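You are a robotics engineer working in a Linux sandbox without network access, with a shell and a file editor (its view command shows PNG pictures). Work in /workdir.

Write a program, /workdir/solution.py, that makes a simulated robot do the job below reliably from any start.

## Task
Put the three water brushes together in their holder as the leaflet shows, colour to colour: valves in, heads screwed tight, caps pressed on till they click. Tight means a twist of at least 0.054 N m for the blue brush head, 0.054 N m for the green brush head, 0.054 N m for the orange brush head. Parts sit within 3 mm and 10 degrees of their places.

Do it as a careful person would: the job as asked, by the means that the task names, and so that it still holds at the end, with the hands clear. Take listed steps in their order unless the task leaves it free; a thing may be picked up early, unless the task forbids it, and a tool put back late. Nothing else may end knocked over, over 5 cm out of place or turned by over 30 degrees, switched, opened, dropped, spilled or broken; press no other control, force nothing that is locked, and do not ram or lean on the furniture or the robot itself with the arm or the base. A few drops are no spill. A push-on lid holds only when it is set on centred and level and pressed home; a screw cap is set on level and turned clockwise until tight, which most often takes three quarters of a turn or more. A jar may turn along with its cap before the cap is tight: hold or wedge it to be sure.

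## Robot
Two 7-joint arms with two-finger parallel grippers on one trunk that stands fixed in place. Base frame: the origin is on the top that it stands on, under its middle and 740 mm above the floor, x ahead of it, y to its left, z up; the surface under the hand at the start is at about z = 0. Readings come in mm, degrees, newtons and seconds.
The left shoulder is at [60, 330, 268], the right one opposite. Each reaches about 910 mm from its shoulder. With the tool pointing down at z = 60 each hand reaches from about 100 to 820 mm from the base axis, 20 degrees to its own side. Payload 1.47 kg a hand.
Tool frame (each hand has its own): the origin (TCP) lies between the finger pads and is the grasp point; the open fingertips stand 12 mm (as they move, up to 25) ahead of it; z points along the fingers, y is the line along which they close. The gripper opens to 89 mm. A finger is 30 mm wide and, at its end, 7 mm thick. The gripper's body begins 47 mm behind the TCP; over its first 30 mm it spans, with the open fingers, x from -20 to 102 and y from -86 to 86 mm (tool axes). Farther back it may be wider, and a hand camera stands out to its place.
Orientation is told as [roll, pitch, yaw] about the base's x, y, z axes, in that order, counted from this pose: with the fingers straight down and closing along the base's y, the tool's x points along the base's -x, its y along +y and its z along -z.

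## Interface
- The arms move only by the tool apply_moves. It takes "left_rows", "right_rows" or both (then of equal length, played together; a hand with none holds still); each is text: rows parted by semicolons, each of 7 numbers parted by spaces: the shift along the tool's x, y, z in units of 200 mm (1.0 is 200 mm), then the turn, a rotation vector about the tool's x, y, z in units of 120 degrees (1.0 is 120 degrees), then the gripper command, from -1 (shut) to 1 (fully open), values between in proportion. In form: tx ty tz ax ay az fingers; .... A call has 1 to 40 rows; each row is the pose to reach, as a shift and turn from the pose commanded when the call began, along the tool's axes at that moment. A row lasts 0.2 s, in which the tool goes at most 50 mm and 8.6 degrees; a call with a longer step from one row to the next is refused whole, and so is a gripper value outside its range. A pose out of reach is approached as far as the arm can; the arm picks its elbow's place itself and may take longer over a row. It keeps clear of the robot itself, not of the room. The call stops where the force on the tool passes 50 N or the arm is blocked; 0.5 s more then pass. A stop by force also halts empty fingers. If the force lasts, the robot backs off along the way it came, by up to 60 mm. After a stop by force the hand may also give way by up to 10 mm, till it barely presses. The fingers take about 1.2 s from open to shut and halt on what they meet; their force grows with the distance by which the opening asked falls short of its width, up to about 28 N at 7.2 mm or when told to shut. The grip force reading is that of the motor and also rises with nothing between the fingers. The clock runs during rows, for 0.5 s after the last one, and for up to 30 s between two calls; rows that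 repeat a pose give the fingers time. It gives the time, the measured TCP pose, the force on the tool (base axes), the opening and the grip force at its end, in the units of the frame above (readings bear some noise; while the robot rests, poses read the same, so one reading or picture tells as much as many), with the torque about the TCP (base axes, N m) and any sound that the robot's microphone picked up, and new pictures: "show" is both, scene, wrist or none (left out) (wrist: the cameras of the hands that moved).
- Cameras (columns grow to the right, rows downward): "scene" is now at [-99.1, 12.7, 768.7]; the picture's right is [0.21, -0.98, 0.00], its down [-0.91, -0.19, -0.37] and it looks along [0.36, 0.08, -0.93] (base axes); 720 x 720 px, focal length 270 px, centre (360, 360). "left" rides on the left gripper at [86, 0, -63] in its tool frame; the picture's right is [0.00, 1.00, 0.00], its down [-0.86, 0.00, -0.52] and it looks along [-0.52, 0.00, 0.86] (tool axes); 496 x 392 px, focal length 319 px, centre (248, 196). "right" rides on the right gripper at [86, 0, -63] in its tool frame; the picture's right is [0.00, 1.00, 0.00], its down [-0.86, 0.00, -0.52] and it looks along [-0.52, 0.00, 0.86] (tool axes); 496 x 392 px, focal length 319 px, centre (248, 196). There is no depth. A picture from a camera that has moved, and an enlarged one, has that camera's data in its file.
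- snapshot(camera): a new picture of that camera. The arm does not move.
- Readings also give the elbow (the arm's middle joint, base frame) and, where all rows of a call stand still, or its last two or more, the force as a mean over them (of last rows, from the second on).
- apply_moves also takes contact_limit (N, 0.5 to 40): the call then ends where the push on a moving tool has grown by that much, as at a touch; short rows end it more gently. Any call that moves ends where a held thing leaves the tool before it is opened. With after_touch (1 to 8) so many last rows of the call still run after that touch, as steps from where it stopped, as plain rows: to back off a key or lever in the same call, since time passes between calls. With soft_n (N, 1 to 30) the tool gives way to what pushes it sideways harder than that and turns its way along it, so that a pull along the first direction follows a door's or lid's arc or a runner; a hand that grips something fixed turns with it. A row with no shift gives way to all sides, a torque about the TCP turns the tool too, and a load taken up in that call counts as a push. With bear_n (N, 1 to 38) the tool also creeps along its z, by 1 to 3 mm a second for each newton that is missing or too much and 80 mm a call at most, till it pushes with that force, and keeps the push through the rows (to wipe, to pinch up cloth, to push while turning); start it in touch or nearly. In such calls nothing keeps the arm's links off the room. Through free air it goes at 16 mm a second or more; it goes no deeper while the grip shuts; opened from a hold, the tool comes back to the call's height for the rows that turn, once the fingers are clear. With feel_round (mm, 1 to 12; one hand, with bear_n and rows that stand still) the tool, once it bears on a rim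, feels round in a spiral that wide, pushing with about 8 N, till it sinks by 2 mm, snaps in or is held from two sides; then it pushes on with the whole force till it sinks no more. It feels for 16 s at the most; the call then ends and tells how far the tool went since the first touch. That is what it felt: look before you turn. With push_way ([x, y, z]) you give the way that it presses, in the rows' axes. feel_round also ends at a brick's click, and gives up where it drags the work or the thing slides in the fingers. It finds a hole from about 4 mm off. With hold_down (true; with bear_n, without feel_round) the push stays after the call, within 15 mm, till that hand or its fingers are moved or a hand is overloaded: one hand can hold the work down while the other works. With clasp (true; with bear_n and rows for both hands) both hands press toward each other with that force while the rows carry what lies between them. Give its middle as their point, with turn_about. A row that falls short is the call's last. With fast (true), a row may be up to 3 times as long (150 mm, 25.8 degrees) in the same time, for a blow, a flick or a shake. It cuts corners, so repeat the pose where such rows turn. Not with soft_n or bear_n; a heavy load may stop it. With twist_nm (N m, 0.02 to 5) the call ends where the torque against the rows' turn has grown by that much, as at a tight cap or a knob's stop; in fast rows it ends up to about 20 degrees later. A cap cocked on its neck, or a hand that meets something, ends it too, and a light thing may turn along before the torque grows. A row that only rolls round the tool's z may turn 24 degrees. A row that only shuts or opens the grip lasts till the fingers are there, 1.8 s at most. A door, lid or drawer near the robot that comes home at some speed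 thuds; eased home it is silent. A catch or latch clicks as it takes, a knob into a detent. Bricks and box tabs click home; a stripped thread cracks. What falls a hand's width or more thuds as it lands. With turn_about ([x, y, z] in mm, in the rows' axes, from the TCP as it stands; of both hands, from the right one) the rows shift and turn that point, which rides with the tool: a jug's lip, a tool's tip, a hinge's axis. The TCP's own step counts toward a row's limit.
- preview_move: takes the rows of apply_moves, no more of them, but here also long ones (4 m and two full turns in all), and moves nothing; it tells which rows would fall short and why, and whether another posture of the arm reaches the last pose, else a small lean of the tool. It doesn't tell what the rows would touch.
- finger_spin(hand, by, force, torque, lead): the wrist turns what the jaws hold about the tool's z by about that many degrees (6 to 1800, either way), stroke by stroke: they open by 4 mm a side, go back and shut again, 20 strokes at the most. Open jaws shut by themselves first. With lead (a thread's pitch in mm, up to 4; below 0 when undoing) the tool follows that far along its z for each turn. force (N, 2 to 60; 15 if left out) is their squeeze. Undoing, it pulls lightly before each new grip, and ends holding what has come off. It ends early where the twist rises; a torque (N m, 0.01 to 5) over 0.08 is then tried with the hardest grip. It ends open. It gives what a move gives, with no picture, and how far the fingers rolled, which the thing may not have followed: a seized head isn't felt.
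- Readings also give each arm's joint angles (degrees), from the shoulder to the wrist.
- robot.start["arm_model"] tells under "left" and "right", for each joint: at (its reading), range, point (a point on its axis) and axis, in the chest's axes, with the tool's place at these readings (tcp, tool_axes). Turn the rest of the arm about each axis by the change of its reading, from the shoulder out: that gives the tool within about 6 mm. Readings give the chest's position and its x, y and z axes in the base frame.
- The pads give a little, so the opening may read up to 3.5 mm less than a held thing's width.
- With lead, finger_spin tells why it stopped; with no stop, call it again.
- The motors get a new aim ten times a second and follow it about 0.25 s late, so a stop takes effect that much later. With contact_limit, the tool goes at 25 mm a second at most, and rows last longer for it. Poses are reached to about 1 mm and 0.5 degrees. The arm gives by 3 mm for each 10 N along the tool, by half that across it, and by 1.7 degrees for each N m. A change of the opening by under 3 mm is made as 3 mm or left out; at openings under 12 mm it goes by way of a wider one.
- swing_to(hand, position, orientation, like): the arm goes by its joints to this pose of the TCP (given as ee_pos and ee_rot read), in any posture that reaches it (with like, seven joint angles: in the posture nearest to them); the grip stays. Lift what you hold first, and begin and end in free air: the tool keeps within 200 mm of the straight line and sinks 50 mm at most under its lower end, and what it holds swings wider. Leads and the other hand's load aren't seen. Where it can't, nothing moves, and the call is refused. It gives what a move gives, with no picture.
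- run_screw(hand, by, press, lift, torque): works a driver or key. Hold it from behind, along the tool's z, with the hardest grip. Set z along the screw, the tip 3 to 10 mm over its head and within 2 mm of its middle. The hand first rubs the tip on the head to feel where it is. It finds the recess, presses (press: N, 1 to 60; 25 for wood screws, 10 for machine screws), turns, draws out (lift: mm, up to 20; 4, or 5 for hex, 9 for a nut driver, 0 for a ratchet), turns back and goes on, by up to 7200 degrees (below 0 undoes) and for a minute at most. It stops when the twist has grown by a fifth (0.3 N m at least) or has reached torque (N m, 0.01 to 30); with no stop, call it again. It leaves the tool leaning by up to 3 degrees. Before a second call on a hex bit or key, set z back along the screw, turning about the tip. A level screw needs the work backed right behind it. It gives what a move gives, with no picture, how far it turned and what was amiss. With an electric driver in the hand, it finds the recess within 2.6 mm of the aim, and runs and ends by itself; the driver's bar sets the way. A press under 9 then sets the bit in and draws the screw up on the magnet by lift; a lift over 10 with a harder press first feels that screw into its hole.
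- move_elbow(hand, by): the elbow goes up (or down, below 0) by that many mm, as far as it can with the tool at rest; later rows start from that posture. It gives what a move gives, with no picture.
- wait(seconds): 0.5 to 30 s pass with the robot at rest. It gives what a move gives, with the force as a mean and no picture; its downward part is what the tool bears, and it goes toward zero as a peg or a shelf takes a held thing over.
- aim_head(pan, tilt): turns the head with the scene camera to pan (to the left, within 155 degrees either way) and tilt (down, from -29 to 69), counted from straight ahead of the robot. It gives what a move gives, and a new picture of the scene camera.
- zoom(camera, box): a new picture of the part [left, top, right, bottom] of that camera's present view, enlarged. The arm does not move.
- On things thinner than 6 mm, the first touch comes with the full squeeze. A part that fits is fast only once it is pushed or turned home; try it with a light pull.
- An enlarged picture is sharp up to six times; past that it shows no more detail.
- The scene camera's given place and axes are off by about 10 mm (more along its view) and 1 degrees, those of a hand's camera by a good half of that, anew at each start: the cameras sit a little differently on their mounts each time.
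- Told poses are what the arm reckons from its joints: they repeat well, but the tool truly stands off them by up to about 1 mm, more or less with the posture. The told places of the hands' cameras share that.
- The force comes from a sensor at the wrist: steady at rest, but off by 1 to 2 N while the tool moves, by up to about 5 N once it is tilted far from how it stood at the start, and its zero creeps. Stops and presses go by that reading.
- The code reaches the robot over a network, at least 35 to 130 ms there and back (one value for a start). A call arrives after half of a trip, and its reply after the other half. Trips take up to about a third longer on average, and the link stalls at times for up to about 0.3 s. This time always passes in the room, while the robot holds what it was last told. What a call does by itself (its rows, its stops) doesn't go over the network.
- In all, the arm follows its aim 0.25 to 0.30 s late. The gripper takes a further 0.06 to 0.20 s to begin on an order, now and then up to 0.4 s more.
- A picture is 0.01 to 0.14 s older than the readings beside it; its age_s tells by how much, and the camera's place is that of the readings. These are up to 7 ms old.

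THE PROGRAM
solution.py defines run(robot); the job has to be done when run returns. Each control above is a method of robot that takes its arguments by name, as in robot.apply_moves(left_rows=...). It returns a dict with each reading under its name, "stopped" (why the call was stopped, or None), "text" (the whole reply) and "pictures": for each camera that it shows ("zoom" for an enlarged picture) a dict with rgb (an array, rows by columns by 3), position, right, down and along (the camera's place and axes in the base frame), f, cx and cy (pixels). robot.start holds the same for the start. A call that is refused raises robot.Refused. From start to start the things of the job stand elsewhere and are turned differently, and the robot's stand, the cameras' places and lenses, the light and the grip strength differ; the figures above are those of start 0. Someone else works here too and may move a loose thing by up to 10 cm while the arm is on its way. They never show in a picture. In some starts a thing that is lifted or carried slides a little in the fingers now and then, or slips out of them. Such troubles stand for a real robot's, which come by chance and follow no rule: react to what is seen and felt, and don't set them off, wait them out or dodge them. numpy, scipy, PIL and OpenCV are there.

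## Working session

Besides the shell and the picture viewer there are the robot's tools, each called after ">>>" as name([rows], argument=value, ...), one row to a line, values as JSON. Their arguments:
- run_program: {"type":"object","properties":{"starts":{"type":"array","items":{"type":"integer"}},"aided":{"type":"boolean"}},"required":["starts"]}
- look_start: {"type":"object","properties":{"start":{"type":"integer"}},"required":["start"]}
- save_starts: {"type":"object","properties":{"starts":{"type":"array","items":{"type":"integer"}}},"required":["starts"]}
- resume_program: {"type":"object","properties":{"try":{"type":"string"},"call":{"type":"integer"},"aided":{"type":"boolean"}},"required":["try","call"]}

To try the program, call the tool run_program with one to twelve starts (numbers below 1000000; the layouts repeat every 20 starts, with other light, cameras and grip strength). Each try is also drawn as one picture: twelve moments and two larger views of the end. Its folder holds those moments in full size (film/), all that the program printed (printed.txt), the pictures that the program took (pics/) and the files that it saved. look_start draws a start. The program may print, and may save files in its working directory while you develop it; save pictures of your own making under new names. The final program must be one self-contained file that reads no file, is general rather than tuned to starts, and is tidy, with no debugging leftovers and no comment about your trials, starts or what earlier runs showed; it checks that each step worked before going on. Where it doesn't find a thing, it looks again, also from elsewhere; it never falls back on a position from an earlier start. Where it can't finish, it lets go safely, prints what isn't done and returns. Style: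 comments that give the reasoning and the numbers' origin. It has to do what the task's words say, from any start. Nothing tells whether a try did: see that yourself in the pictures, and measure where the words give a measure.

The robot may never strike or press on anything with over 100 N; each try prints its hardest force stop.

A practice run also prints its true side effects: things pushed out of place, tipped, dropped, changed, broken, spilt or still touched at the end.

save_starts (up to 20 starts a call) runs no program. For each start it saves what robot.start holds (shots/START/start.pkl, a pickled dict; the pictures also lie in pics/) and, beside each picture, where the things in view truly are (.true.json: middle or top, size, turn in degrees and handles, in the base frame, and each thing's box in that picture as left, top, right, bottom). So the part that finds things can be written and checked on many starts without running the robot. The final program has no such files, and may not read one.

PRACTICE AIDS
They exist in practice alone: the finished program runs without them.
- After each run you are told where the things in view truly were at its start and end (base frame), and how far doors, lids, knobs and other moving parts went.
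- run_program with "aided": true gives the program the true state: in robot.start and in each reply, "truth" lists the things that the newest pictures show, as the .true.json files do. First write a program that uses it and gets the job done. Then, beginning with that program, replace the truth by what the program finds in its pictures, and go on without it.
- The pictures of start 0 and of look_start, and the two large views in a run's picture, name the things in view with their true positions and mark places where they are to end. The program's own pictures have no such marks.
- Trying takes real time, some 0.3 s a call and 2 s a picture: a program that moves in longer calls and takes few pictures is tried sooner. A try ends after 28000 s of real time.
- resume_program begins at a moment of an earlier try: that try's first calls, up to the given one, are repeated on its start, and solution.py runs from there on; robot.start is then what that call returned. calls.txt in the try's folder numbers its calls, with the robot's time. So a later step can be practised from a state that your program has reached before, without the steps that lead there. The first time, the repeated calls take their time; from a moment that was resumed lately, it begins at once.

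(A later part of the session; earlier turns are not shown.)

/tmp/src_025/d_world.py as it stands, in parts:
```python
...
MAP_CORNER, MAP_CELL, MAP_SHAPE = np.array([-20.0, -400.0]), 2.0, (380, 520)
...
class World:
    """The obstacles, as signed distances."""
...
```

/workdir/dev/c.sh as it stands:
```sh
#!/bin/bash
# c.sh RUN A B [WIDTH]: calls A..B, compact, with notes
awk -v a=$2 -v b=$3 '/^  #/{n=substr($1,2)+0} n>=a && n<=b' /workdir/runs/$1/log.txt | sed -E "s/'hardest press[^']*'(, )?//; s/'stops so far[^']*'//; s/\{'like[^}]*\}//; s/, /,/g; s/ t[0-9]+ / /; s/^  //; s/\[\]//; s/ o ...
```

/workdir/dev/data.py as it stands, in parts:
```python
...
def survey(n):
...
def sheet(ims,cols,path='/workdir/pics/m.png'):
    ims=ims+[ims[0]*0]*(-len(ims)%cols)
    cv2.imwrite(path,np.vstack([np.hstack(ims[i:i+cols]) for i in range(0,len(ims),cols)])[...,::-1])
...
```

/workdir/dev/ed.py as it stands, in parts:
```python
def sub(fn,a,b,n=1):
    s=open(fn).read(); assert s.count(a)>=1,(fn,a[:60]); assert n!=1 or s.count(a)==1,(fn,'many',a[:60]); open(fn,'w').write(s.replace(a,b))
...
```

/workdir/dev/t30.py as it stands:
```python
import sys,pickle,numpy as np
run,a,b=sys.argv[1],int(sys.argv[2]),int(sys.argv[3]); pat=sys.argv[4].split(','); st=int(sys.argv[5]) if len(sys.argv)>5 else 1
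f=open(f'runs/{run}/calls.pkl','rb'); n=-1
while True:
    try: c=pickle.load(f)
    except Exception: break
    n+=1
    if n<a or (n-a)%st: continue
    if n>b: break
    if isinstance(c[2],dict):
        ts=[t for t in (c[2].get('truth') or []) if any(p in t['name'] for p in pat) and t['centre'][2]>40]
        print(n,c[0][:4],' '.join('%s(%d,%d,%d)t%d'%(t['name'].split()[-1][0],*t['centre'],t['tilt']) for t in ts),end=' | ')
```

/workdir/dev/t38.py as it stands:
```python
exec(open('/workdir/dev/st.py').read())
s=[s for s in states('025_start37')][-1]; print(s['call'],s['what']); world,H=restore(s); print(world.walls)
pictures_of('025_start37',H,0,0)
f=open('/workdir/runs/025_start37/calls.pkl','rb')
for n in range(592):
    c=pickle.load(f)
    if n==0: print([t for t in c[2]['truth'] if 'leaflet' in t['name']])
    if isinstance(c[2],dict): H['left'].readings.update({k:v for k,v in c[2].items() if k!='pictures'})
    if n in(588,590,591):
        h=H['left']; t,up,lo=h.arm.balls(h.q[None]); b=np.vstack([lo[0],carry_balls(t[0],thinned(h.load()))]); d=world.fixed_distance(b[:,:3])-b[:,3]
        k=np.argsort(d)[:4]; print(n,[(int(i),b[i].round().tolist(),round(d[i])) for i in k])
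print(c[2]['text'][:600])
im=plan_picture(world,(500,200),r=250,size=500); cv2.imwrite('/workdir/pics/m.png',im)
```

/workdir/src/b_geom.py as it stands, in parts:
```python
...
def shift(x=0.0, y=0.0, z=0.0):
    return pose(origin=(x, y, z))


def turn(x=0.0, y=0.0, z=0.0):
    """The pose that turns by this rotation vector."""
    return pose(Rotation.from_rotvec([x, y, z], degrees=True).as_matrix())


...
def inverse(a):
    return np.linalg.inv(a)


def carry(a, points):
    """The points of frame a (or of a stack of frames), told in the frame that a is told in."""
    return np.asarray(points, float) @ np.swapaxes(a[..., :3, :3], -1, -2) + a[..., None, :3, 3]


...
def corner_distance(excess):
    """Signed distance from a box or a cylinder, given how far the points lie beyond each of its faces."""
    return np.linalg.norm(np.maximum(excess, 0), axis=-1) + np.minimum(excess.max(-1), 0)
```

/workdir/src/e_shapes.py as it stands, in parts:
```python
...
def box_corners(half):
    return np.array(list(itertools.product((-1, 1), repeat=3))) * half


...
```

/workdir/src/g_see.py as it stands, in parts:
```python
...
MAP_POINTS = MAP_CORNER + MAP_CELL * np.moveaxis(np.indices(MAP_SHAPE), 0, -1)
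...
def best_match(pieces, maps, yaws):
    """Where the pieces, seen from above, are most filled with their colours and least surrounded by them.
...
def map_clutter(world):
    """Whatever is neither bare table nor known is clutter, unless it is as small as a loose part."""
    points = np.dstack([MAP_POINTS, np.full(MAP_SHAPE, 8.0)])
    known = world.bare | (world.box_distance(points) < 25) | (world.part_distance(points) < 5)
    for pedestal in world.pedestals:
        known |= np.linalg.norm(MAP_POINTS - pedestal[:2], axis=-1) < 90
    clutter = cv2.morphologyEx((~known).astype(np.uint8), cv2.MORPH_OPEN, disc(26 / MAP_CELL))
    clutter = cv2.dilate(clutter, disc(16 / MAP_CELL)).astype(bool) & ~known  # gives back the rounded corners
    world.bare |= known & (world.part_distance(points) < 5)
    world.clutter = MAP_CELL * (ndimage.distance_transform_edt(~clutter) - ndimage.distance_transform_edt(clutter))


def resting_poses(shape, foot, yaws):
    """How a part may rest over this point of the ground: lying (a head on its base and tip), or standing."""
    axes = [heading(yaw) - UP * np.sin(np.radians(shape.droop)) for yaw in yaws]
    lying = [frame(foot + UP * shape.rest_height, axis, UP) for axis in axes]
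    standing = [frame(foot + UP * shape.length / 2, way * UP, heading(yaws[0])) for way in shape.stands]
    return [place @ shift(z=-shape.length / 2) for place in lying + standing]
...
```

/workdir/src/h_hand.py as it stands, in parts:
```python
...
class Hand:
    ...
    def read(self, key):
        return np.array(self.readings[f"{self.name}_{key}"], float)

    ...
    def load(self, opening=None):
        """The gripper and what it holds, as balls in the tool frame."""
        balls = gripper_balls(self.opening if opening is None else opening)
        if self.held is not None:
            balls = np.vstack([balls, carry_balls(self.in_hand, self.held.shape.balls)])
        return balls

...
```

```bash
cd /workdir && export OMP_NUM_THREADS=1 && python dev/t38.py 2>&1 | cut -c1-700; dev/c.sh 025_start37 583 594 260
```

```text
414 route
[732. 534.]
[{'name': 'water brush leaflet', 'centre': [582.0, 82.0, 133.0], 'size': [420.0, 193.0, 265.0], 'yaw': -88.0, 'tilt': 0, 'foot_top_z': [0.0, 265.0]}]
588 [(14, [581.0, 268.0, 282.0, 44.0], 22), (12, [503.0, 242.0, 302.0, 47.0], 27), (15, [562.0, 288.0, 247.0, 44.0], 29), (46, [534.0, 298.0, 214.0, 42.0], 29)]
590 [(14, [581.0, 271.0, 259.0, 44.0], 16), (12, [503.0, 246.0, 278.0, 47.0], 18), (46, [535.0, 300.0, 189.0, 42.0], 22), (50, [546.0, 308.0, 123.0, 24.0], 22)]
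591 [(14, [580.0, 272.0, 241.0, 44.0], 10), (12, [503.0, 246.0, 260.0, 47.0], 12), (50, [546.0, 308.0, 104.0, 24.0], 16), (46, [534.0, 300.0, 171.0, 42.0], 16)]
t: 1103.2
left_ee_pos: [476.5, 381.5, 38.1]
left_ee_rot: [-0.2, 36.8, -47.0]
left_contact_force: [0.0, -0.3, -0.8]
left_torque: [0.09, 0.04, -0.01]
left_grip_width: 31.6
left_grasp_force: 0.0
left_joint angles: [32.3, 32.2, -29.8, 114.4, -10.2, 64.8, 142.4]
left_elbow: [238.8, 247.9, 491.9]
right_ee_pos: [309.8, -340.0, 480.3]
right_ee_rot: [0.2, 0.2, 179.9]
right_contact_force: [-0.6, -0.3, 0.2]
right_torque: [0.04, -0.09, -0.02]
right_grip_width: 34.4
right_grasp_force: 0.1
right_joint angles: [-1.5, -34.6, -0.3, 105.0, -0.4, 109.5, -1.8]
right_elbow: [-63.1, -327.0, 539.1]
left joints allow
#583 apply_ l [476.4,380.8,84.0] [0.1,38.0,-47.4] F [-0.2,-0.6,-1.0] Tz -0.04 w 88.7 q [34,27,-31,113,-13,71,142] 
#584 apply_ l [494.8,398.1,84.0] [0.1,37.9,-47.4] F [-0.2,-0.8,-1.0] Tz -0.06 w 88.7 q [32,30,-32,109,-12,72,139] 
#585 zoom left
#586 apply_ l [457.8,364.2,83.5] [0.1,37.9,-47.4] F [-0.1,-0.6,-1.0] Tz -0.04 w 88.7 q [37,24,-31,117,-13,71,145] 
#587 zoom left
#588 apply_ l [476.3,381.9,83.3] [0.0,38.0,-47.4] F [-0.2,-0.5,-1.0] Tz -0.03 w 88.7 q [34,27,-31,113,-13,71,142] 
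* look green head support=[0.68] moved=[-1.49,-0.14,0.3] turned=[0.4,0.9,-0.0]
#589 apply_ l [476.1,381.4,83.4] [0.1,37.9,-47.4] F [-0.4,-0.4,-1.0] Tz -0.04 w 31.6 q [34,27,-31,114,-13,71,142] 
#590 apply_ l [476.8,381.9,57.7] [-0.2,37.0,-47.0] F [0.0,-0.7,-1.1] Tz -0.04 w 31.6 q [33,30,-30,114,-11,67,142] 
#591 apply_ l [476.5,381.5,38.1] [-0.2,36.8,-47.0] F [0.0,-0.3,-0.8] Tz -0.01 w 31.6 q [32,32,-30,114,-10,65,142] {'contact_limit': 5} row 9 (left hand): the arm was blocked; 
Setback: row 9 (left hand): the arm was blocked; 
#592 apply_ l [477.0,382.3,84.1] [-0.1,36.8,-46.9] F [-0.1,-0.1,-1.0] Tz -0.01 w 31.6 q [34,27,-31,114,-12,71,142] 
#593 apply_ l [476.8,381.3,83.7] [0.1,37.1,-46.9] F [-0.3,-0.4,-1.1] Tz -0.04 w 88.7 q [34,27,-31,114,-12,71,142] 
#594 swing_ l [474.9,382.6,83.5] [0.2,37.6,-47.3] F [-0.3,-0.7,-1.2] Tz -0.06 w 88.7 q [34,27,-32,114,-13,71,142] 
```

View /workdir/pics/m.png

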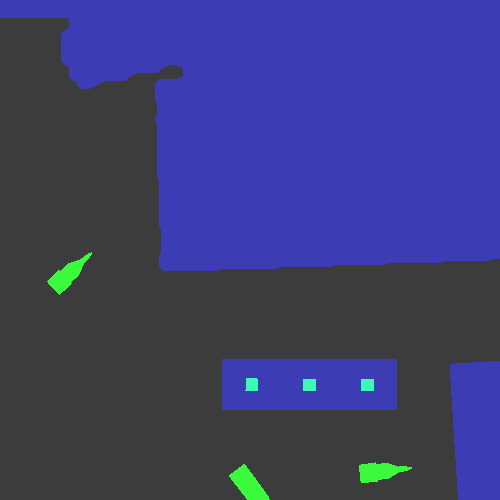

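View /workdir/start0/pics/000_scene.png

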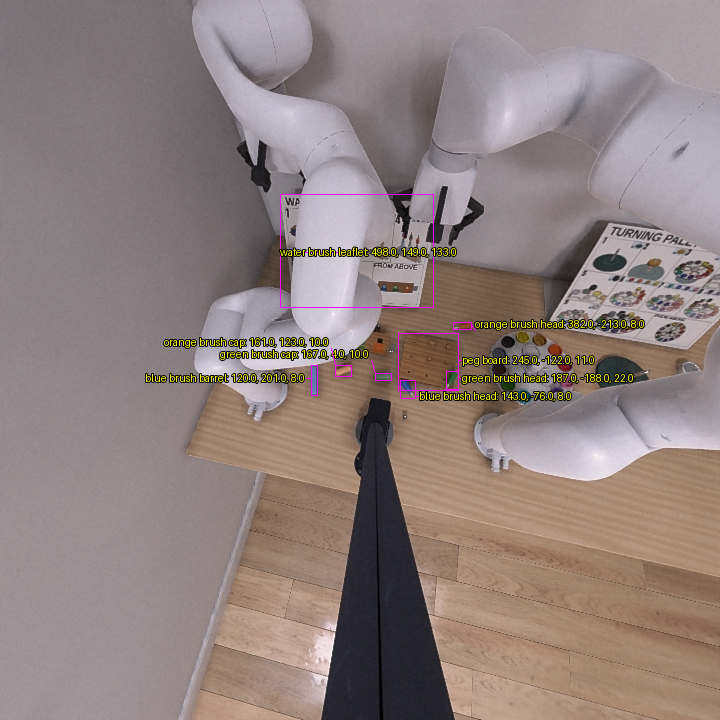

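```bash
cd /workdir && export OMP_NUM_THREADS=1 && cat dev/data.py | head -70; ls /tmp/w*.pkl /tmp/q*.pkl | wc -l
```

```text
import glob,pickle,numpy as np,cv2,os
SRC=''.join(open(f).read() for f in sorted(glob.glob('/workdir/src/*.py')))
exec(SRC)
np.set_printoptions(precision=2,suppress=True,linewidth=190)
def load_calls(path):
    out=[]
    with open(path,'rb') as f:
        while True:
            try: c=pickle.load(f)
            except Exception: break
            if isinstance(c[2],dict):
                for p in c[2]['pictures'].values(): p['rgb']=cv2.imdecode(p['rgb'],1)
            out.append(c)
    return out
def survey(n):
    C=load_calls(f'/workdir/runs/0{13 if n<10 else 14}_start{n}/calls.pkl'); wide=[];zoom=[];truth={}; rd=dict(C[0][2])
    for name,kw,r in C:
        if not isinstance(r,dict): continue
        rd.update(r)
        for t in r.get('truth') or []: truth[(t['name'],*np.round(np.array(t['centre'][:2])/1))]=t
        if name=='snapshot': wide.append((kw['camera'],r['pictures'][kw['camera']],dict(rd)))
        if name=='zoom': zoom.append((kw['camera'],r['pictures']['zoom'],dict(rd)))
    T=[]
    for t in truth.values():
        if not any(u['name']==t['name'] and np.linalg.norm(np.subtract(u['centre'],t['centre']))<9 for u in T): T.append(t)
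    return C[0][2],wide,zoom,T

class FakeRobot:
    def __init__(s,start): s.start=start
def rig(start):
    rd=dict(start); world=World(); r=FakeRobot(start)
    L,R=[Hand(r,n,rd,world) for n in('left','right')]; L.other,R.other=R,L; world.pedestals=[L.arm.shoulder,R.arm.shoulder]
    return rd,world,{'left':L,'right':R}
def pictures_of(n):
    st,wide,zoom,T=survey(n); rd,world,H=rig(st); W=[];Z=[]
    for out,src in((W,wide),(Z,zoom)):
        for h,p,r in src: rd.update(r); out.append(Picture(p,H[h]))
    for h in H.values():
        own=[p for p in W if p.hand is h]
        g=np.dstack([MAP_POINTS,np.zeros(MAP_SHAPE)])[50:210:4,75:435:4]
        h.table_tint=np.median(np.vstack([tint(p.sample(p.rgb,p.project(g)))[p.inside(p.project(g))] for p in own]),0)
        calibrate(h,own)
    return world,H,W,Z,T
def loadw(n):
    world,H,W,Z,T=pictures_of(n); w,cal=pickle.load(open(f'/tmp/w{n}.pkl','rb'))
    world.__dict__.update(w.__dict__); world.parts=[]
    for k,h in H.items(): h.camera_error,h.table_tint=cal[k]
    return world,H,W,Z,T
def overlay(p,shape,P,size=240,r=None,col=(255,0,255)):
    c=p.project(carry(P,[(0,0,shape.length/2)]))[0]; r=r or (shape.length/2+8)*p.focal/np.linalg.norm(P[:3,3]-p.camera[:3,3]); S=size/2/r
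    im=cv2.warpAffine(p.rgb,np.array([[S,0,size/2-S*c[0]],[0,S,size/2-S*c[1]]]),(size,size),flags=cv2.INTER_CUBIC).clip(0,255).astype(np.uint8)
    for _,pts,_ in outline_of(shape.pieces,shape.mark)(P,p):
        for a in (p.project(carry(P,pts))-c)*S+size/2: cv2.circle(im,(int(round(a[0])),int(round(a[1]))),0,col,-1)
    return im
def sheet(ims,cols,path='/workdir/pics/m.png'):
    ims=ims+[ims[0]*0]*(-len(ims)%cols)
    cv2.imwrite(path,np.vstack([np.hstack(ims[i:i+cols]) for i in range(0,len(ims),cols)])[...,::-1])
def note(*a,**k): pass
40
```

```bash
cd /workdir && export OMP_NUM_THREADS=1 && cat > dev/t39.py <<'E'
exec(open('/workdir/dev/data.py').read())
import time
ims=[]
for n in range(20):
    st,wide,zoom,T=survey(n); w,cal=pickle.load(open(f'/tmp/w{n}.pkl','rb'))
    t=[t for t in T if t['name']=='water brush leaflet'][0]
    cl=(w.clutter<0)&((w.walls-MAP_POINTS).min(-1)>0)
    t0=time.time()
    score,yaw=best_match([('e',box_corners((50,210,0)))],{'e':(w.clutter<0).astype(np.float32)},range(-20,21,2))
    score=score*(np.abs(MAP_POINTS-(550,150))<(150,300)).all(-1)
    cell=np.unravel_index(score.argmax(),MAP_SHAPE)
    P=shift(*MAP_POINTS[cell])@turn(z=yaw[cell])@shift(x=-50)
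    ty=(t['yaw']+90+90)%180-90
    Q=shift(*t['centre'][:2])@turn(z=ty)@shift(x=-96.5)
    print(n,t['centre'],t['size'],ty,'walls',w.walls,'| score %.2f'%score.max(),(inverse(Q)@P)[:2,3],yaw[cell]-ty,'%.1fs'%(time.time()-t0))
    im=np.dstack([(w.clutter<0)*150+50]*3).astype(np.uint8)
    for M,c in((Q,(0,255,0)),(P,(255,0,0))):
        pts=(carry(M,[(0,-210,0),(0,210,0),(134,210,0),(134,-210,0)])[:,:2]-MAP_CORNER)/MAP_CELL
        cv2.polylines(im,[pts[:,::-1].round().astype(np.int32)],True,c,2)
    ims.append(cv2.resize(im[::-1,::-1],None,fx=0.5,fy=0.5,interpolation=cv2.INTER_AREA))
sheet(ims,4)
E
python dev/t39.py
```

```text
0 [498.0, 149.0, 133.0] [420.0, 193.0, 265.0] 7.0 walls [642. 490.] | score 0.59 [0.48 1.76] 1.0 0.4s
1 [590.0, 157.0, 133.0] [420.0, 193.0, 265.0] -1.0 walls [700. 488.] | score 0.57 [0.46 1.32] 1.0 0.3s
2 [636.0, 75.0, 133.0] [420.0, 193.0, 265.0] -2.0 walls [738. 588.] | score 0.60 [ 2.49 -0.54] 0.0 0.3s
3 [610.0, 68.0, 133.0] [420.0, 193.0, 265.0] 6.0 walls [738. 538.] | score 0.60 [ 3.68 -5.56] 0.0 0.3s
4 [572.0, 166.0, 133.0] [420.0, 193.0, 265.0] -4.0 walls [702. 490.] | score 0.55 [2.19 2.92] 0.0 0.3s
5 [604.0, 30.0, 133.0] [420.0, 193.0, 265.0] -1.0 walls [738. 542.] | score 0.55 [ 2.55 -1.89] -1.0 0.3s
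6 [576.0, 194.0, 133.0] [420.0, 193.0, 265.0] 4.0 walls [720. 538.] | score 0.54 [2.61 3.07] 0.0 0.3s
7 [587.0, 164.0, 133.0] [420.0, 193.0, 265.0] -2.0 walls [696. 488.] | score 0.57 [1.39 2.43] 0.0 0.3s
8 [587.0, 89.0, 133.0] [420.0, 193.0, 265.0] 1.0 walls [692. 488.] | score 0.60 [ 3.46 -1.38] -1.0 0.3s
9 [642.0, 56.0, 133.0] [420.0, 193.0, 265.0] -2.0 walls [738. 538.] | score 0.60 [ 2.53 -1.54] 0.0 0.3s
10 [608.0, 180.0, 133.0] [420.0, 193.0, 265.0] 9.0 walls [738. 540.] | score 0.60 [2.42 2.06] 1.0 0.3s
11 [629.0, 178.0, 133.0] [420.0, 193.0, 265.0] 1.0 walls [738. 538.] | score 0.56 [1.58 3.91] 1.0 0.3s
12 [577.0, 232.0, 133.0] [420.0, 193.0, 265.0] 0.0 walls [704. 588.] | score 0.52 [1.5 2. ] 0.0 0.3s
13 [618.0, 125.0, 133.0] [420.0, 193.0, 265.0] -1.0 walls [738. 540.] | score 0.59 [ 2.5  -0.64] 1.0 0.3s
14 [531.0, 190.0, 133.0] [420.0, 193.0, 265.0] 0.0 walls [642. 538.] | score 0.54 [1.5 2. ] 0.0 0.3s
15 [609.0, 185.0, 133.0] [420.0, 193.0, 265.0] 0.0 walls [738. 538.] | score 0.54 [1.5 1. ] 0.0 0.3s
16 [506.0, 209.0, 133.0] [420.0, 193.0, 265.0] 4.0 walls [646. 588.] | score 0.53 [2.68 4.07] 0.0 0.3s
17 [582.0, 82.0, 133.0] [420.0, 193.0, 265.0] 2.0 walls [738. 538.] | score 0.60 [ 4.32 -4.53] 0.0 0.3s
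18 [635.0, 101.0, 133.0] [420.0, 193.0, 265.0] -3.0 walls [738. 534.] | score 0.59 [1.41 1.51] -1.0 0.3s
19 [632.0, 123.0, 133.0] [420.0, 193.0, 265.0] -3.0 walls [738. 538.] | score 0.59 [ 2.41 -0.18] 1.0 0.3s
```

View /workdir/pics/m.png

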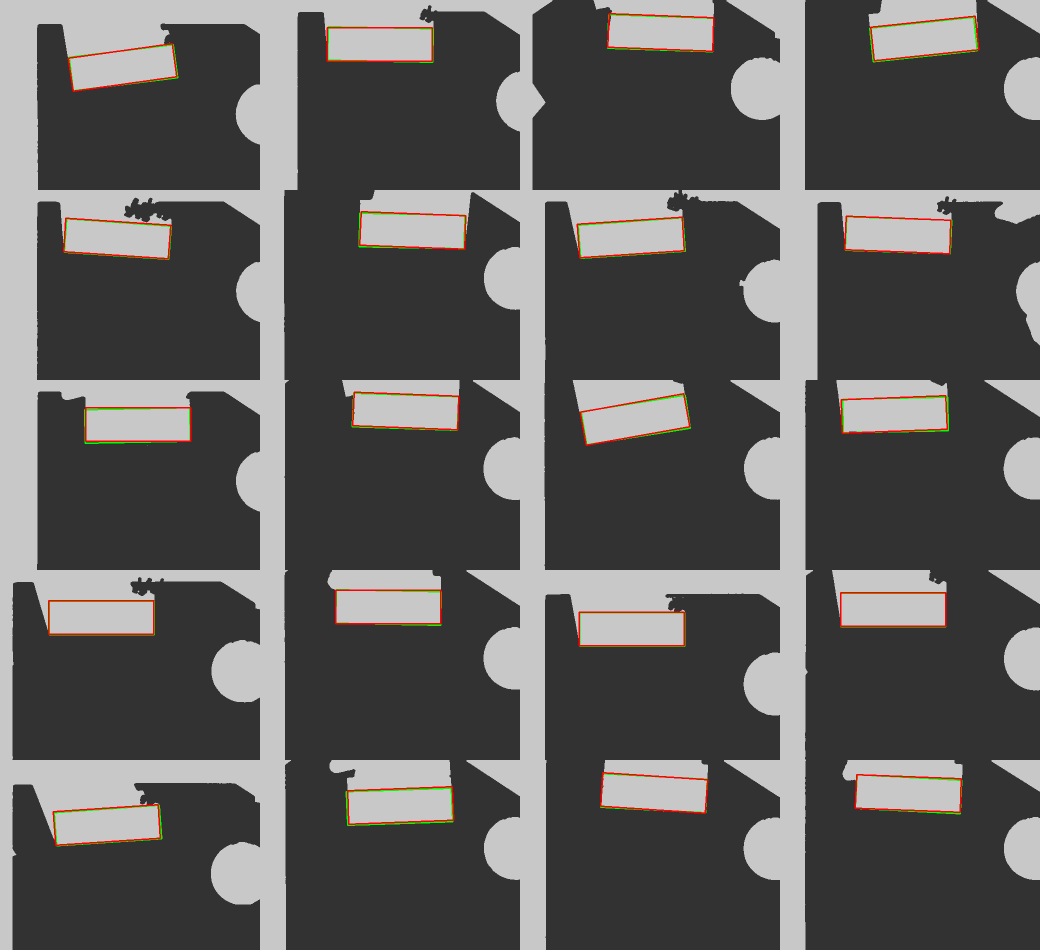

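```bash
cd /workdir && export OMP_NUM_THREADS=1 && cat dev/ed.py && cat > /tmp/e.py <<'E'
exec(open('/workdir/dev/ed.py').read())
sub(G,'''    points = np.dstack([MAP_POINTS, np.full(MAP_SHAPE, 8.0)])
    known =''','''    world.boxes.pop("easel", None)
    points = np.dstack([MAP_POINTS, np.full(MAP_SHAPE, 8.0)])
    known =''')
sub(G,'''ndimage.distance_transform_edt(clutter))
''','''ndimage.distance_transform_edt(clutter))
    # The leaflet's easel, 420 wide, leans back from the robot, but its sides rise straight up.
    score, yaw = best_match([("easel", box_corners((50, 210, 0)))], {"easel": np.float32(clutter)}, range(-30, 31, 2))
    cell = np.unravel_index((score * (MAP_POINTS < world.walls - 20).all(-1)).argmax(), MAP_SHAPE)
    if score[cell] > 0.4:
        front = shift(*MAP_POINTS[cell]) @ turn(z=yaw[cell]) @ shift(x=-55)
        world.boxes["easel"] = (front @ turn(y=22) @ shift(50, 0, 152), (50, 218, 152))
''')
E
python /tmp/e.py; cat > dev/t39.py <<'E'
exec(open('/workdir/dev/data.py').read())
for n in range(20):
    st,wide,zoom,T=survey(n); w,cal=pickle.load(open(f'/tmp/w{n}.pkl','rb'))
    world=World(); world.__dict__.update(w.__dict__); world.parts=[]
    t=[t for t in T if t['name']=='water brush leaflet'][0]
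    map_clutter(world)
    ty=(t['yaw']+90+90)%180-90
    Q=shift(*t['centre'][:2])@turn(z=ty)@shift(x=-96.5)
    P,h=world.boxes['easel']; c=carry(Q,[(0,-210,0),(0,210,0),(134,210,265),(134,-210,265)])
    print(n,corner_distance(np.abs(carry(inverse(P),c))-h).round(),end='; ')
E
python dev/t39.py; dev/c.sh 025_start39 600 660 230 | grep -v zoom
```

```text
def sub(fn,a,b,n=1):
    s=open(fn).read(); assert s.count(a)>=1,(fn,a[:60]); assert n!=1 or s.count(a)==1,(fn,'many',a[:60]); open(fn,'w').write(s.replace(a,b))
def between(fn,a,b,new):
    s=open(fn).read(); i=s.index(a); j=s.index(b,i) if b else len(s); open(fn,'w').write(s[:i]+new+s[j:])
A,B,C,D,E,F,G,H,I,S,J=['/workdir/src/'+n+'.py' for n in 'a_head b_geom c_arm d_world e_shapes f_picture g_see h_hand i_plan j_scout k_job'.split()]
#600 apply_ l [363.0,140.0,200.4] [0.0,0.3,149.6] F [0.9,0.3,-0.2] Tz 0.01 w 88.9 q [24,-20,7,142,3,58,-1] 
#601 swing_ l [301.5,82.6,329.4] [-5.1,-20.3,90.4] F [0.8,0.4,-0.4] Tz 0.04 w 88.9 q [40,-16,14,116,-12,93,-36] 
#602 swing_ l [238.7,31.2,162.9] [18.4,-36.7,23.5] F [0.7,0.6,-0.2] Tz 0.03 w 88.9 q [52,2,27,130,-31,80,-58] 
* seated green head height=-0.7 support=0.8 off=[0.0,0.1] tilt=0.4
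Done: green head
#604 swing_ l [210.9,37.7,119.9] [-38.3,-14.6,131.2] F [0.9,0.5,-0.2] Tz 0.05 w 88.9 q [47,8,34,131,-30,78,43] 
#605 swing_ l [176.5,45.4,84.8] [-18.9,36.8,-144.1] F [0.6,0.7,-0.4] Tz 0.04 w 88.9 q [41,15,43,131,-29,78,145] 
#606 apply_ l [195.4,29.6,78.4] [-19.0,36.8,-144.2] F [0.6,0.5,-0.3] Tz 0.04 w 88.9 q [41,19,41,127,-32,79,144] 
#608 apply_ l [171.2,50.1,87.4] [-19.0,36.8,-144.2] F [0.6,0.6,-0.2] Tz 0.04 w 88.9 q [41,14,43,132,-28,78,144] 
#610 apply_ l [177.0,44.9,85.6] [-19.0,36.9,-144.2] F [0.8,0.8,0.0] Tz 0.04 w 88.9 q [41,15,42,131,-29,78,144] 
* look blue head support=[0.81] moved=[-2.32,0.17,-0.46] turned=[1.11,2.38,0.0]
#611 apply_ l [177.2,44.7,85.7] [-19.0,36.9,-144.2] F [0.7,0.7,-0.4] Tz 0.04 w 32.5 q [41,15,42,131,-29,78,144] 
#612 apply_ l [173.0,50.4,59.9] [-18.0,34.4,-142.6] F [0.5,0.4,0.0] Tz 0.03 w 32.5 q [40,16,42,134,-29,72,146] 
#613 apply_ l [168.6,54.6,37.4] [-18.0,34.4,-142.6] F [0.7,0.4,-0.1] Tz 0.05 w 32.5 q [41,20,40,135,-32,70,149] {'contact_limit': 5} 
#614 apply_ l [168.0,54.6,33.4] [-17.9,34.4,-142.6] F [0.2,0.4,0.6] Tz 0.02 w 32.5 q [42,20,40,135,-32,70,150] {'contact_limit': 5} row 6 (left hand): the force on the tool changed by as much as was asked; 
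#615 apply_ l [178.0,45.5,83.9] [-17.9,34.4,-142.6] F [0.8,0.6,-0.2] Tz 0.04 w 32.5 q [40,13,42,133,-27,75,143] 
#616 swing_ l [353.7,161.8,282.2] [-25.9,8.6,-152.6] F [0.6,0.7,-0.3] Tz 0.06 w 32.5 q [18,-11,22,119,-13,92,70] 
#617 swing_ l [309.6,339.9,480.7] [0.2,-0.1,180.0] F [0.6,0.7,-0.1] Tz 0.03 w 32.5 q [-2,-34,0,105,0,110,-2] 
#618 apply_ r [310.1,-340.1,480.7] [0.2,-0.1,179.9] F [0.3,-0.6,0.0] Tz 0.01 w 88.9 q [-2,-34,0,105,0,110,-2] 
#619 swing_ r [162.9,-11.4,162.8] [11.5,-2.0,67.9] F [0.2,-0.6,0.0] Tz 0.01 w 88.9 q [14,-34,49,149,42,63,146] 
#621 swing_ r [148.2,60.1,210.8] [-6.2,-18.2,-176.2] F [0.5,-0.4,-0.4] Tz 0.01 w 88.9 q [38,-12,28,132,27,65,49] 
#622 swing_ r [179.9,113.0,160.7] [-16.9,-0.2,-69.0] F [0.3,-0.4,-0.1] Tz -0.01 w 88.9 q [61,11,9,114,12,67,-47] 
* inspect blue head support=0.83
Setback: the fingers met something on their way to the blue head
#624 swing_ r [370.1,-90.6,342.5] [-6.9,-3.5,-121.8] F [0.2,-0.5,-0.2] Tz 0.01 w 88.9 q [30,-12,4,110,6,88,-25] 
#625 swing_ r [310.3,-339.2,480.0] [0.1,0.2,-179.8] F [0.3,-0.6,-0.2] Tz 0.02 w 88.9 q [-2,-35,0,105,0,109,-2] 
#626 apply_ l [309.9,339.6,480.0] [0.1,-0.2,-180.0] F [1.0,0.7,0.1] Tz 0.02 w 88.9 q [-1,-34,0,105,0,110,-2] 
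#627 swing_ l [352.5,162.7,282.5] [-27.7,9.1,-152.4] F [0.8,1.1,0.1] Tz 0.08 w 88.9 q [19,-10,22,118,-14,94,71] 
#628 swing_ l [178.2,46.7,85.8] [-18.5,36.7,-143.7] F [0.8,0.6,0.0] Tz 0.05 w 88.9 q [41,14,42,132,-28,78,144] 
#629 apply_ l [197.1,30.4,80.0] [-18.5,36.6,-143.7] F [0.9,0.9,-0.3] Tz 0.04 w 88.9 q [39,19,42,128,-32,79,145] 
#631 apply_ l [172.6,52.9,87.9] [-18.5,36.6,-143.7] F [0.8,0.6,-0.2] Tz 0.06 w 88.9 q [39,13,45,133,-28,78,144] 
#633 apply_ l [179.1,47.3,85.9] [-18.6,36.6,-143.7] F [0.7,0.8,-0.3] Tz 0.04 w 88.9 q [39,14,44,132,-29,78,144] 
* look blue head support=[0.81] moved=[-2.85,0.19,0.3] turned=[0.69,2.39,0.0]
#634 apply_ l [179.0,46.3,85.7] [-18.5,36.6,-143.7] F [0.9,0.8,0.0] Tz 0.05 w 32.0 q [39,15,44,132,-29,78,144] 
#635 apply_ l [174.9,52.1,59.9] [-18.1,34.3,-142.7] F [0.9,0.7,-0.4] Tz 0.06 w 32.0 q [38,16,43,135,-30,72,146] 
#636 apply_ l [169.8,56.1,36.4] [-18.1,34.3,-142.8] F [0.8,0.7,-0.4] Tz 0.04 w 32.0 q [40,20,42,136,-32,70,149] {'contact_limit': 5} 
#637 apply_ l [169.1,56.3,33.5] [-18.0,34.3,-142.7] F [0.6,0.9,0.5] Tz 0.05 w 32.0 q [40,20,41,136,-33,70,150] {'contact_limit': 5} row 5 (left hand): the force on the tool changed by as much as was asked; 
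#638 apply_ l [178.7,47.8,83.7] [-18.0,34.2,-142.7] F [0.4,0.8,-0.6] Tz 0.02 w 32.0 q [38,12,43,133,-27,75,142] 
#639 swing_ l [353.9,163.5,281.5] [-26.0,8.5,-152.4] F [0.6,0.9,-0.4] Tz 0.06 w 32.0 q [16,-11,23,119,-13,92,70] 
#640 swing_ l [309.7,340.1,480.5] [0.3,0.0,179.8] F [0.9,0.4,-0.6] Tz 0.01 w 32.0 q [-2,-34,0,105,0,110,-2] 
#641 swing_ r [164.7,-10.7,162.8] [11.5,-2.2,68.2] F [0.6,-0.6,-0.2] Tz 0.01 w 88.9 q [14,-34,49,149,42,63,146] 
#643 swing_ r [149.7,60.6,209.9] [-6.3,-18.3,-175.9] F [0.5,-0.6,-0.3] Tz 0.0 w 88.9 q [36,-12,29,132,28,65,49] 
#644 swing_ r [180.5,112.8,160.6] [-17.1,0.0,-68.7] F [0.4,-0.3,0.0] Tz -0.01 w 88.9 q [61,11,9,114,12,67,-48] 
* inspect blue head support=0.85
Setback: the fingers met something on their way to the blue head
#646 swing_ r [371.4,-92.5,342.8] [-7.4,-3.5,-122.0] F [0.4,-0.7,-0.3] Tz 0.0 w 88.9 q [30,-12,4,110,6,88,-25] 
#647 swing_ r [310.8,-339.0,479.7] [-0.1,-0.2,179.9] F [0.3,-0.8,-0.1] Tz 0.02 w 88.9 q [-2,-34,0,105,0,110,-2] 
#648 apply_ l [309.9,340.1,480.3] [0.2,-0.2,179.9] F [0.8,0.6,-0.3] Tz 0.01 w 88.4 q [-2,-34,0,105,0,110,-2] 
#649 swing_ l [352.8,163.9,282.2] [-27.6,8.9,-152.7] F [0.7,0.6,-0.3] Tz 0.07 w 88.4 q [17,-10,23,118,-14,94,71] 
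#650 swing_ l [178.8,47.2,85.6] [-18.4,36.7,-143.7] F [0.9,0.8,-0.3] Tz 0.05 w 88.4 q [40,14,43,132,-29,78,144] 
#651 apply_ l [196.8,30.7,80.0] [-18.5,36.7,-143.7] F [0.7,0.9,-0.3] Tz 0.03 w 88.4 q [41,18,41,128,-32,79,144] 
#653 apply_ l [172.8,52.6,88.0] [-18.5,36.7,-143.7] F [0.6,0.9,-0.3] Tz 0.02 w 88.4 q [40,12,43,133,-27,77,144] 
#655 apply_ l [179.0,46.7,86.4] [-18.5,36.7,-143.7] F [0.8,0.8,-0.2] Tz 0.04 w 88.4 q [41,14,42,132,-28,78,144] 
* look blue head support=[0.77] moved=[-2.77,0.09,0.05] turned=[0.82,3.06,0.0]
#656 apply_ l [178.9,46.7,86.3] [-18.5,36.7,-143.7] F [0.6,0.9,-0.4] Tz 0.01 w 32.0 q [41,14,42,132,-28,78,144] 
#657 apply_ l [174.8,52.3,60.1] [-18.1,33.7,-142.4] F [0.6,0.7,-0.2] Tz 0.03 w 32.0 q [40,15,42,135,-29,72,145] 
#658 apply_ l [170.9,56.0,37.1] [-18.0,33.7,-142.4] F [0.6,0.8,-0.2] Tz 0.03 w 32.0 q [39,19,42,136,-32,69,149] {'contact_limit': 5} 
#659 apply_ l [170.3,57.1,33.4] [-18.0,33.8,-142.5] F [0.0,1.2,1.1] Tz 0.02 w 32.0 q [40,20,41,136,-32,69,149] {'contact_limit': 5} row 5 (left hand): the force on the tool changed by as much as was asked; 
#660 apply_ l [180.2,48.3,83.9] [-18.0,33.7,-142.4] F [0.4,0.7,-0.3] Tz 0.0 w 32.0 q [38,12,44,134,-27,74,142] Traceback (most recent call last):
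  File "/workdir/dev/t39.py", line 6, in <module>
    map_clutter(world)
    ~~~~~~~~~~~^^^^^^^
  File "<string>", line 770, in map_clutter
TypeError: unsupported operand type(s) for |: 'NoneType' and 'bool'
```

```bash
cd /workdir && export OMP_NUM_THREADS=1 && sed -i 's/world.parts=\[\]$/world.parts=[]; world.bare=w.clutter>0/' dev/t39.py && python dev/t39.py; echo; python dev/t30.py 025_start39 600 720 blue 10 | cut -c1-200; python - <<'E'
exec(open('/workdir/dev/data.py').read())
with open('/workdir/runs/025_start39/cases.pkl','rb') as f:
    while True:
        try: c=pickle.load(f)
        except Exception: break
        if 'blue head' in c['what'] and c['what'].split()[0] in('look','inspect','aside'):
            P=[p for p in c['parts'] if p[:2]==('head','blue')][0][2]
            g=max(c['fits'],key=lambda g:g['support']) if c['fits'] else None
            d=lambda P: None if P is None else (P[:3,3].round(1),np.degrees(np.arcsin(P[2,2])).round(1),carry(P,[(0,0,27.5)])[0].round(1))
            print(c['call'],c['what'],'was',d(P),'fit',g and d(g['place']))
E
dev/c.sh 025_start33 176 190 200 | grep -v zoom
```

```text
0 [-0. -3. -5. -4.]; 1 [-0. -3. -5. -4.]; 2 [-1. -1. -7. -7.]; 3 [-0. -0. -2. -8.]; 4 [-1. -1. -7. -5.]; 5 [-2.  1. -4. -6.]; 6 [-1. -1. -7. -5.]; 7 [-1. -1. -7. -6.]; 8 [-2.  2. -4. -6.]; 9 [-1. -1. -6. -7.]; 10 [ 1. -2. -6. -4.]; 11 [ 0. -3. -5. -2.]; 12 [-1. -1. -7. -6.]; 13 [ 1. -2. -6. -6.]; 14 [-1. -1. -7. -6.]; 15 [-1. -1. -7. -7.]; 16 [-1. -1. -7. -4.]; 17 [-0. -0. -3. -8.]; 18 [-3.  0. -7. -5.]; 19 [ 1. -2. -6. -6.]; 
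600 appl b(365,198,56)t0 | 610 appl b(365,198,56)t0 | 620 zoom b(365,198,56)t0 | 630 zoom b(365,198,56)t0 | 640 swin b(365,198,56)t0 | 650 swin b(365,198,56)t0 | 660 appl b(365,198,56)t0 | 670 appl b(
80 inspect blue head was (array([446.9,  -1. ,  10.7]), np.float64(-10.8), array([471.5, -12.1,   5.6])) fit (array([446.6,  -0.2,  11.4]), np.float64(-7.6), array([470.9, -12.5,   7.8]))
100 look blue head was (array([446.6,  -0.2,  12. ]), np.float64(-7.9), array([470.9, -12.5,   8.2])) fit (array([446.6,  -0.9,  11.6]), np.float64(-7.8), array([471. , -12.9,   7.9]))
106 aside blue head was None fit None
125 inspect blue head was (array([174.3,  69.3,  10. ]), np.float64(-7.9), array([155. ,  50. ,   6.2])) fit (array([173.4,  69.9,  11.2]), np.float64(-7.7), array([154.2,  50.5,   7.5]))
610 look blue head was (array([173.4,  69.9,  12. ]), np.float64(-7.9), array([154.2,  50.5,   8.2])) fit (array([173.8,  70.5,   9.7]), np.float64(-5.5), array([154.9,  50.7,   7.1]))
623 inspect blue head was (array([173.4,  69.9,  12. ]), np.float64(-7.9), array([154.2,  50.5,   8.2])) fit (array([173.4,  70.1,  12.1]), np.float64(-8.0), array([154.4,  50.7,   8.3]))
633 look blue head was (array([173.4,  70.1,  12. ]), np.float64(-7.9), array([154.4,  50.7,   8.2])) fit (array([173.3,  70.4,   9.1]), np.float64(-5.5), array([154.4,  50.6,   6.5]))
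645 inspect blue head was (array([173.4,  70.1,  12. ]), np.float64(-7.9), array([154.4,  50.7,   8.2])) fit (array([173.5,  70.2,  12. ]), np.float64(-7.9), array([154.5,  50.8,   8.3]))
655 look blue head was (array([173.5,  70.2,  12. ]), np.float64(-7.9), array([154.5,  50.8,   8.2])) fit (array([173.7,  70.5,   9.2]), np.float64(-4.9), array([154.8,  50.7,   6.9]))
667 inspect blue head was (array([173.5,  70.2,  12. ]), np.float64(-7.9), array([154.5,  50.8,   8.2])) fit (array([173.5,  70.3,  12. ]), np.float64(-8.1), array([154.4,  50.9,   8.1]))
677 look blue head was (array([173.5,  70.3,  12. ]), np.float64(-7.9), array([154.4,  50.9,   8.2])) fit (array([173.4,  70.4,   9.3]), np.float64(-5.4), array([154.5,  50.6,   6.7]))
689 inspect blue head was (array([173.5,  70.3,  12. ]), np.float64(-7.9), array([154.4,  50.9,   8.2])) fit (array([173.5,  70.3,  11.8]), np.float64(-8.0), array([154.4,  50.8,   8. ]))
700 look blue head was (array([173.5,  70.3,  12. ]), np.float64(-7.9), array([154.4,  50.8,   8.2])) fit (array([173.2,  70.5,   9.3]), np.float64(-5.7), array([154.3,  50.7,   6.5]))
#176 apply_ r [448.1,119.5,34.2] [0.0,22.1,158.6] F [1.2,0.5,4.2] Tz 0.02 w 23.6 q [60,36,-5,103,-30,40,99] {'contact_limit': 5} 
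#177 apply_ r [446.4,115.6,83.0] [0.0,21.6,158.6] F [0.7,-0.1,0.7] Tz -0.01 w 24.0 q [59,30,-4,104,-28,44,96] 
#178 swing_ r [508.5,-168.9,328.0] [8.8,10.4,162.9] F [0.6,0.0,0.1] Tz -0.02 w 24.0 q [37,-2,-10,104,-14,77,48] 
#179 swing_ r [309.7,-339.7,480.7] [0.0,0.1,-179.9] F [-0.3,-0.1,0.2] Tz 0.0 w 24.0 q [-2,-35,0,105,0,110,-2] 
#180 swing_ l [486.1,45.6,181.8] [-15.3,-0.7,141.8] F [0.5,0.3,-0.3] Tz 0.02 w 88.8 q [42,11,-2,111,-17,60,10] 
#181 apply_ l [485.3,44.5,161.7] [-15.3,-0.8,141.8] F [0.4,0.4,-0.4] Tz 0.02 w 88.8 q [42,13,-2,113,-18,57,11] 
#183 apply_ l [484.8,43.2,181.8] [-15.2,-0.7,141.8] F [0.6,0.4,-0.2] Tz 0.02 w 88.8 q [42,12,-2,111,-17,60,11] 
#184 swing_ l [418.6,79.7,164.1] [8.4,-2.8,6.3] F [0.2,0.3,-0.5] Tz 0.02 w 88.8 q [32,1,7,126,-10,57,-129] 
* inspect green head support=0.85
Setback: the fingers met something on their way to the green head
#186 swing_ l [309.9,339.7,480.4] [0.2,0.1,-179.9] F [0.4,0.5,-0.6] Tz 0.02 w 88.8 q [-2,-34,0,105,0,110,-2] 
#187 apply_ r [310.0,-339.5,480.1] [0.0,-0.1,-179.9] F [-0.1,0.0,0.2] Tz 0.0 w 88.4 q [-2,-34,0,105,0,110,-2] 
#188 swing_ r [483.1,-152.4,362.3] [2.1,2.6,167.8] F [0.1,-0.2,-0.1] Tz 0.0 w 88.4 q [25,-4,0,100,-3,84,37] 
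#189 swing_ r [445.1,119.0,156.4] [0.3,7.1,158.3] F [0.0,0.0,0.6] Tz 0.02 w 88.4 q [54,26,-2,95,-7,57,77] 
#190 swing_ r [444.8,120.6,86.6] [0.1,7.1,158.3] F [0.1,0.0,0.3] Tz 0.01 w 88.4 q [53,31,-2,99,-8,48,78] 
```

```bash
cd /workdir && export OMP_NUM_THREADS=1 && cat dev/cases.py; python dev/cases.py 025_start39 'look blue head' 600 660; dev/c.sh 025_start33 166 176 200 | grep -v zoom
```

```text
exec(open('/workdir/dev/data.py').read())
import types
class Run:
    def __init__(s,name):
        s.dir=glob.glob(f'/workdir/runs/{name}')[0]; s.calls=[]; s.cases=[]
        for fn,out in (('calls.pkl',s.calls),('cases.pkl',s.cases)):
            with open(f'{s.dir}/{fn}','rb') as f:
                while True:
                    try: out.append(pickle.load(f))
                    except Exception: break
    def picture(s,d):
        p=dict(list(s.calls[d['call']][2]['pictures'].values())[0]); p['rgb']=cv2.imdecode(p['rgb'],1)
        q=Picture(p,types.SimpleNamespace(camera_place=lambda t:t,name=d['hand'],camera_error=d['err'],table_tint=d['tint'],opening=0,screens=lambda own=0:d['screens'],other=types.SimpleNamespace(screens=lambda:([],np.zeros((0,4)))))); q.told=d['told']; q.tool=d['tool']; q.call=d['call']
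        return q
    def world(s,c):
        w=World(); w.boxes,w.holder=c['boxes'],c['holder']; w.floor=0
        for k,col,pose_,seated in c['parts']:
            p=Part(k,col); p.pose,p.seated=pose_,seated; w.parts.append(p)
        return w
    def truth(s,call): return s.calls[call][2].get('truth')
def drawn(p,model,place,hidden=None,text='',size=(372,294)):
    im=p.rgb.clip(0,255).astype(np.uint8).copy()
    sg=Sighting(outline_of(**model),place,p,0.5,hidden)
    for _,pts,_ in outline_of(**model)(place,p):
        for a in p.project(carry(place,pts)): cv2.circle(im,(int(round(a[0])),int(round(a[1]))),1,(255,255,0),-1)
    for a,u in zip(p.project(carry(place,sg.points)),sg.sure/(1+(sg.misses(place)/1.5)**4) if len(sg.sure) else []): cv2.circle(im,(int(round(a[0])),int(round(a[1]))),1,(0,255,255) if u>.5 else (255,0,255),-1)
    cv2.putText(im,text,(4,18),0,0.6,(255,255,255),3);cv2.putText(im,text,(4,18),0,0.6,(0,0,0),1)
    return cv2.resize(im,size,interpolation=cv2.INTER_AREA)
def show(run,c,which=None,n=None,size=(372,294)):
    f=max(c['fits'],key=lambda f:f['support']) if which is None else c['fits'][which]; w=run.world(c); col=[x for x in COLOURS if x in c['what']]
    return [drawn(run.picture(d),f['model'],f['place'],functools.partial(w.hidden,without=w.brush(col[0]) if col and 'in hand' not in c['what'] else ()),f"{c['call']} {c['what'].replace('of the ','')[:26]} {f['support']:.2f}",size) for d in f['pics'][:n]]
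if __name__=='__main__' and os.sys.argv[0].endswith('cases.py'):
    import sys,re
    run=Run(sys.argv[1]); a,b=(int(sys.argv[3]),int(sys.argv[4])) if len(sys.argv)>4 else (0,9999); n=int(sys.argv[5]) if len(sys.argv)>5 else None
    ims=[im for c in run.cases if re.search(sys.argv[2],c['what']) and a<=c['call']<=b and c['fits'] for im in show(run,c,n=n)]
    sheet(ims[:20],4); print(len(ims))
6
* inspect orange head support=0.79
#167 swing_ r [448.1,118.9,86.5] [0.3,21.8,158.6] F [0.2,-0.3,0.8] Tz 0.02 w 88.8 q [59,31,-4,102,-27,46,96] 
#168 apply_ r [438.3,94.7,86.5] [0.0,22.0,158.6] F [0.1,-0.1,0.7] Tz 0.0 w 88.8 q [59,26,-5,109,-29,43,97] 
#170 apply_ r [456.3,142.0,86.4] [0.1,22.0,158.7] F [0.7,-0.1,0.5] Tz 0.0 w 88.8 q [59,34,-4,96,-26,48,95] 
#172 apply_ r [447.1,118.7,86.8] [0.0,22.0,158.6] F [0.3,0.1,0.6] Tz -0.02 w 88.8 q [59,30,-4,103,-28,45,96] 
* look green head support=[0.88] moved=[-0.34,0.78,-0.11] turned=[-0.02,-0.24,-0.0]
#173 apply_ r [447.1,118.6,86.8] [0.1,22.0,158.6] F [0.3,0.1,0.6] Tz -0.02 w 24.0 q [59,30,-4,103,-28,45,96] 
#174 apply_ r [447.0,117.9,61.3] [0.1,22.0,158.6] F [0.4,0.0,0.7] Tz 0.0 w 24.0 q [59,33,-5,103,-29,43,98] 
#175 apply_ r [447.2,117.3,36.5] [0.1,22.0,158.6] F [0.7,0.1,0.7] Tz -0.01 w 24.0 q [59,36,-5,103,-29,40,99] {'contact_limit': 5} 
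#176 apply_ r [448.1,119.5,34.2] [0.0,22.1,158.6] F [1.2,0.5,4.2] Tz 0.02 w 23.6 q [60,36,-5,103,-30,40,99] {'contact_limit': 5} 
```

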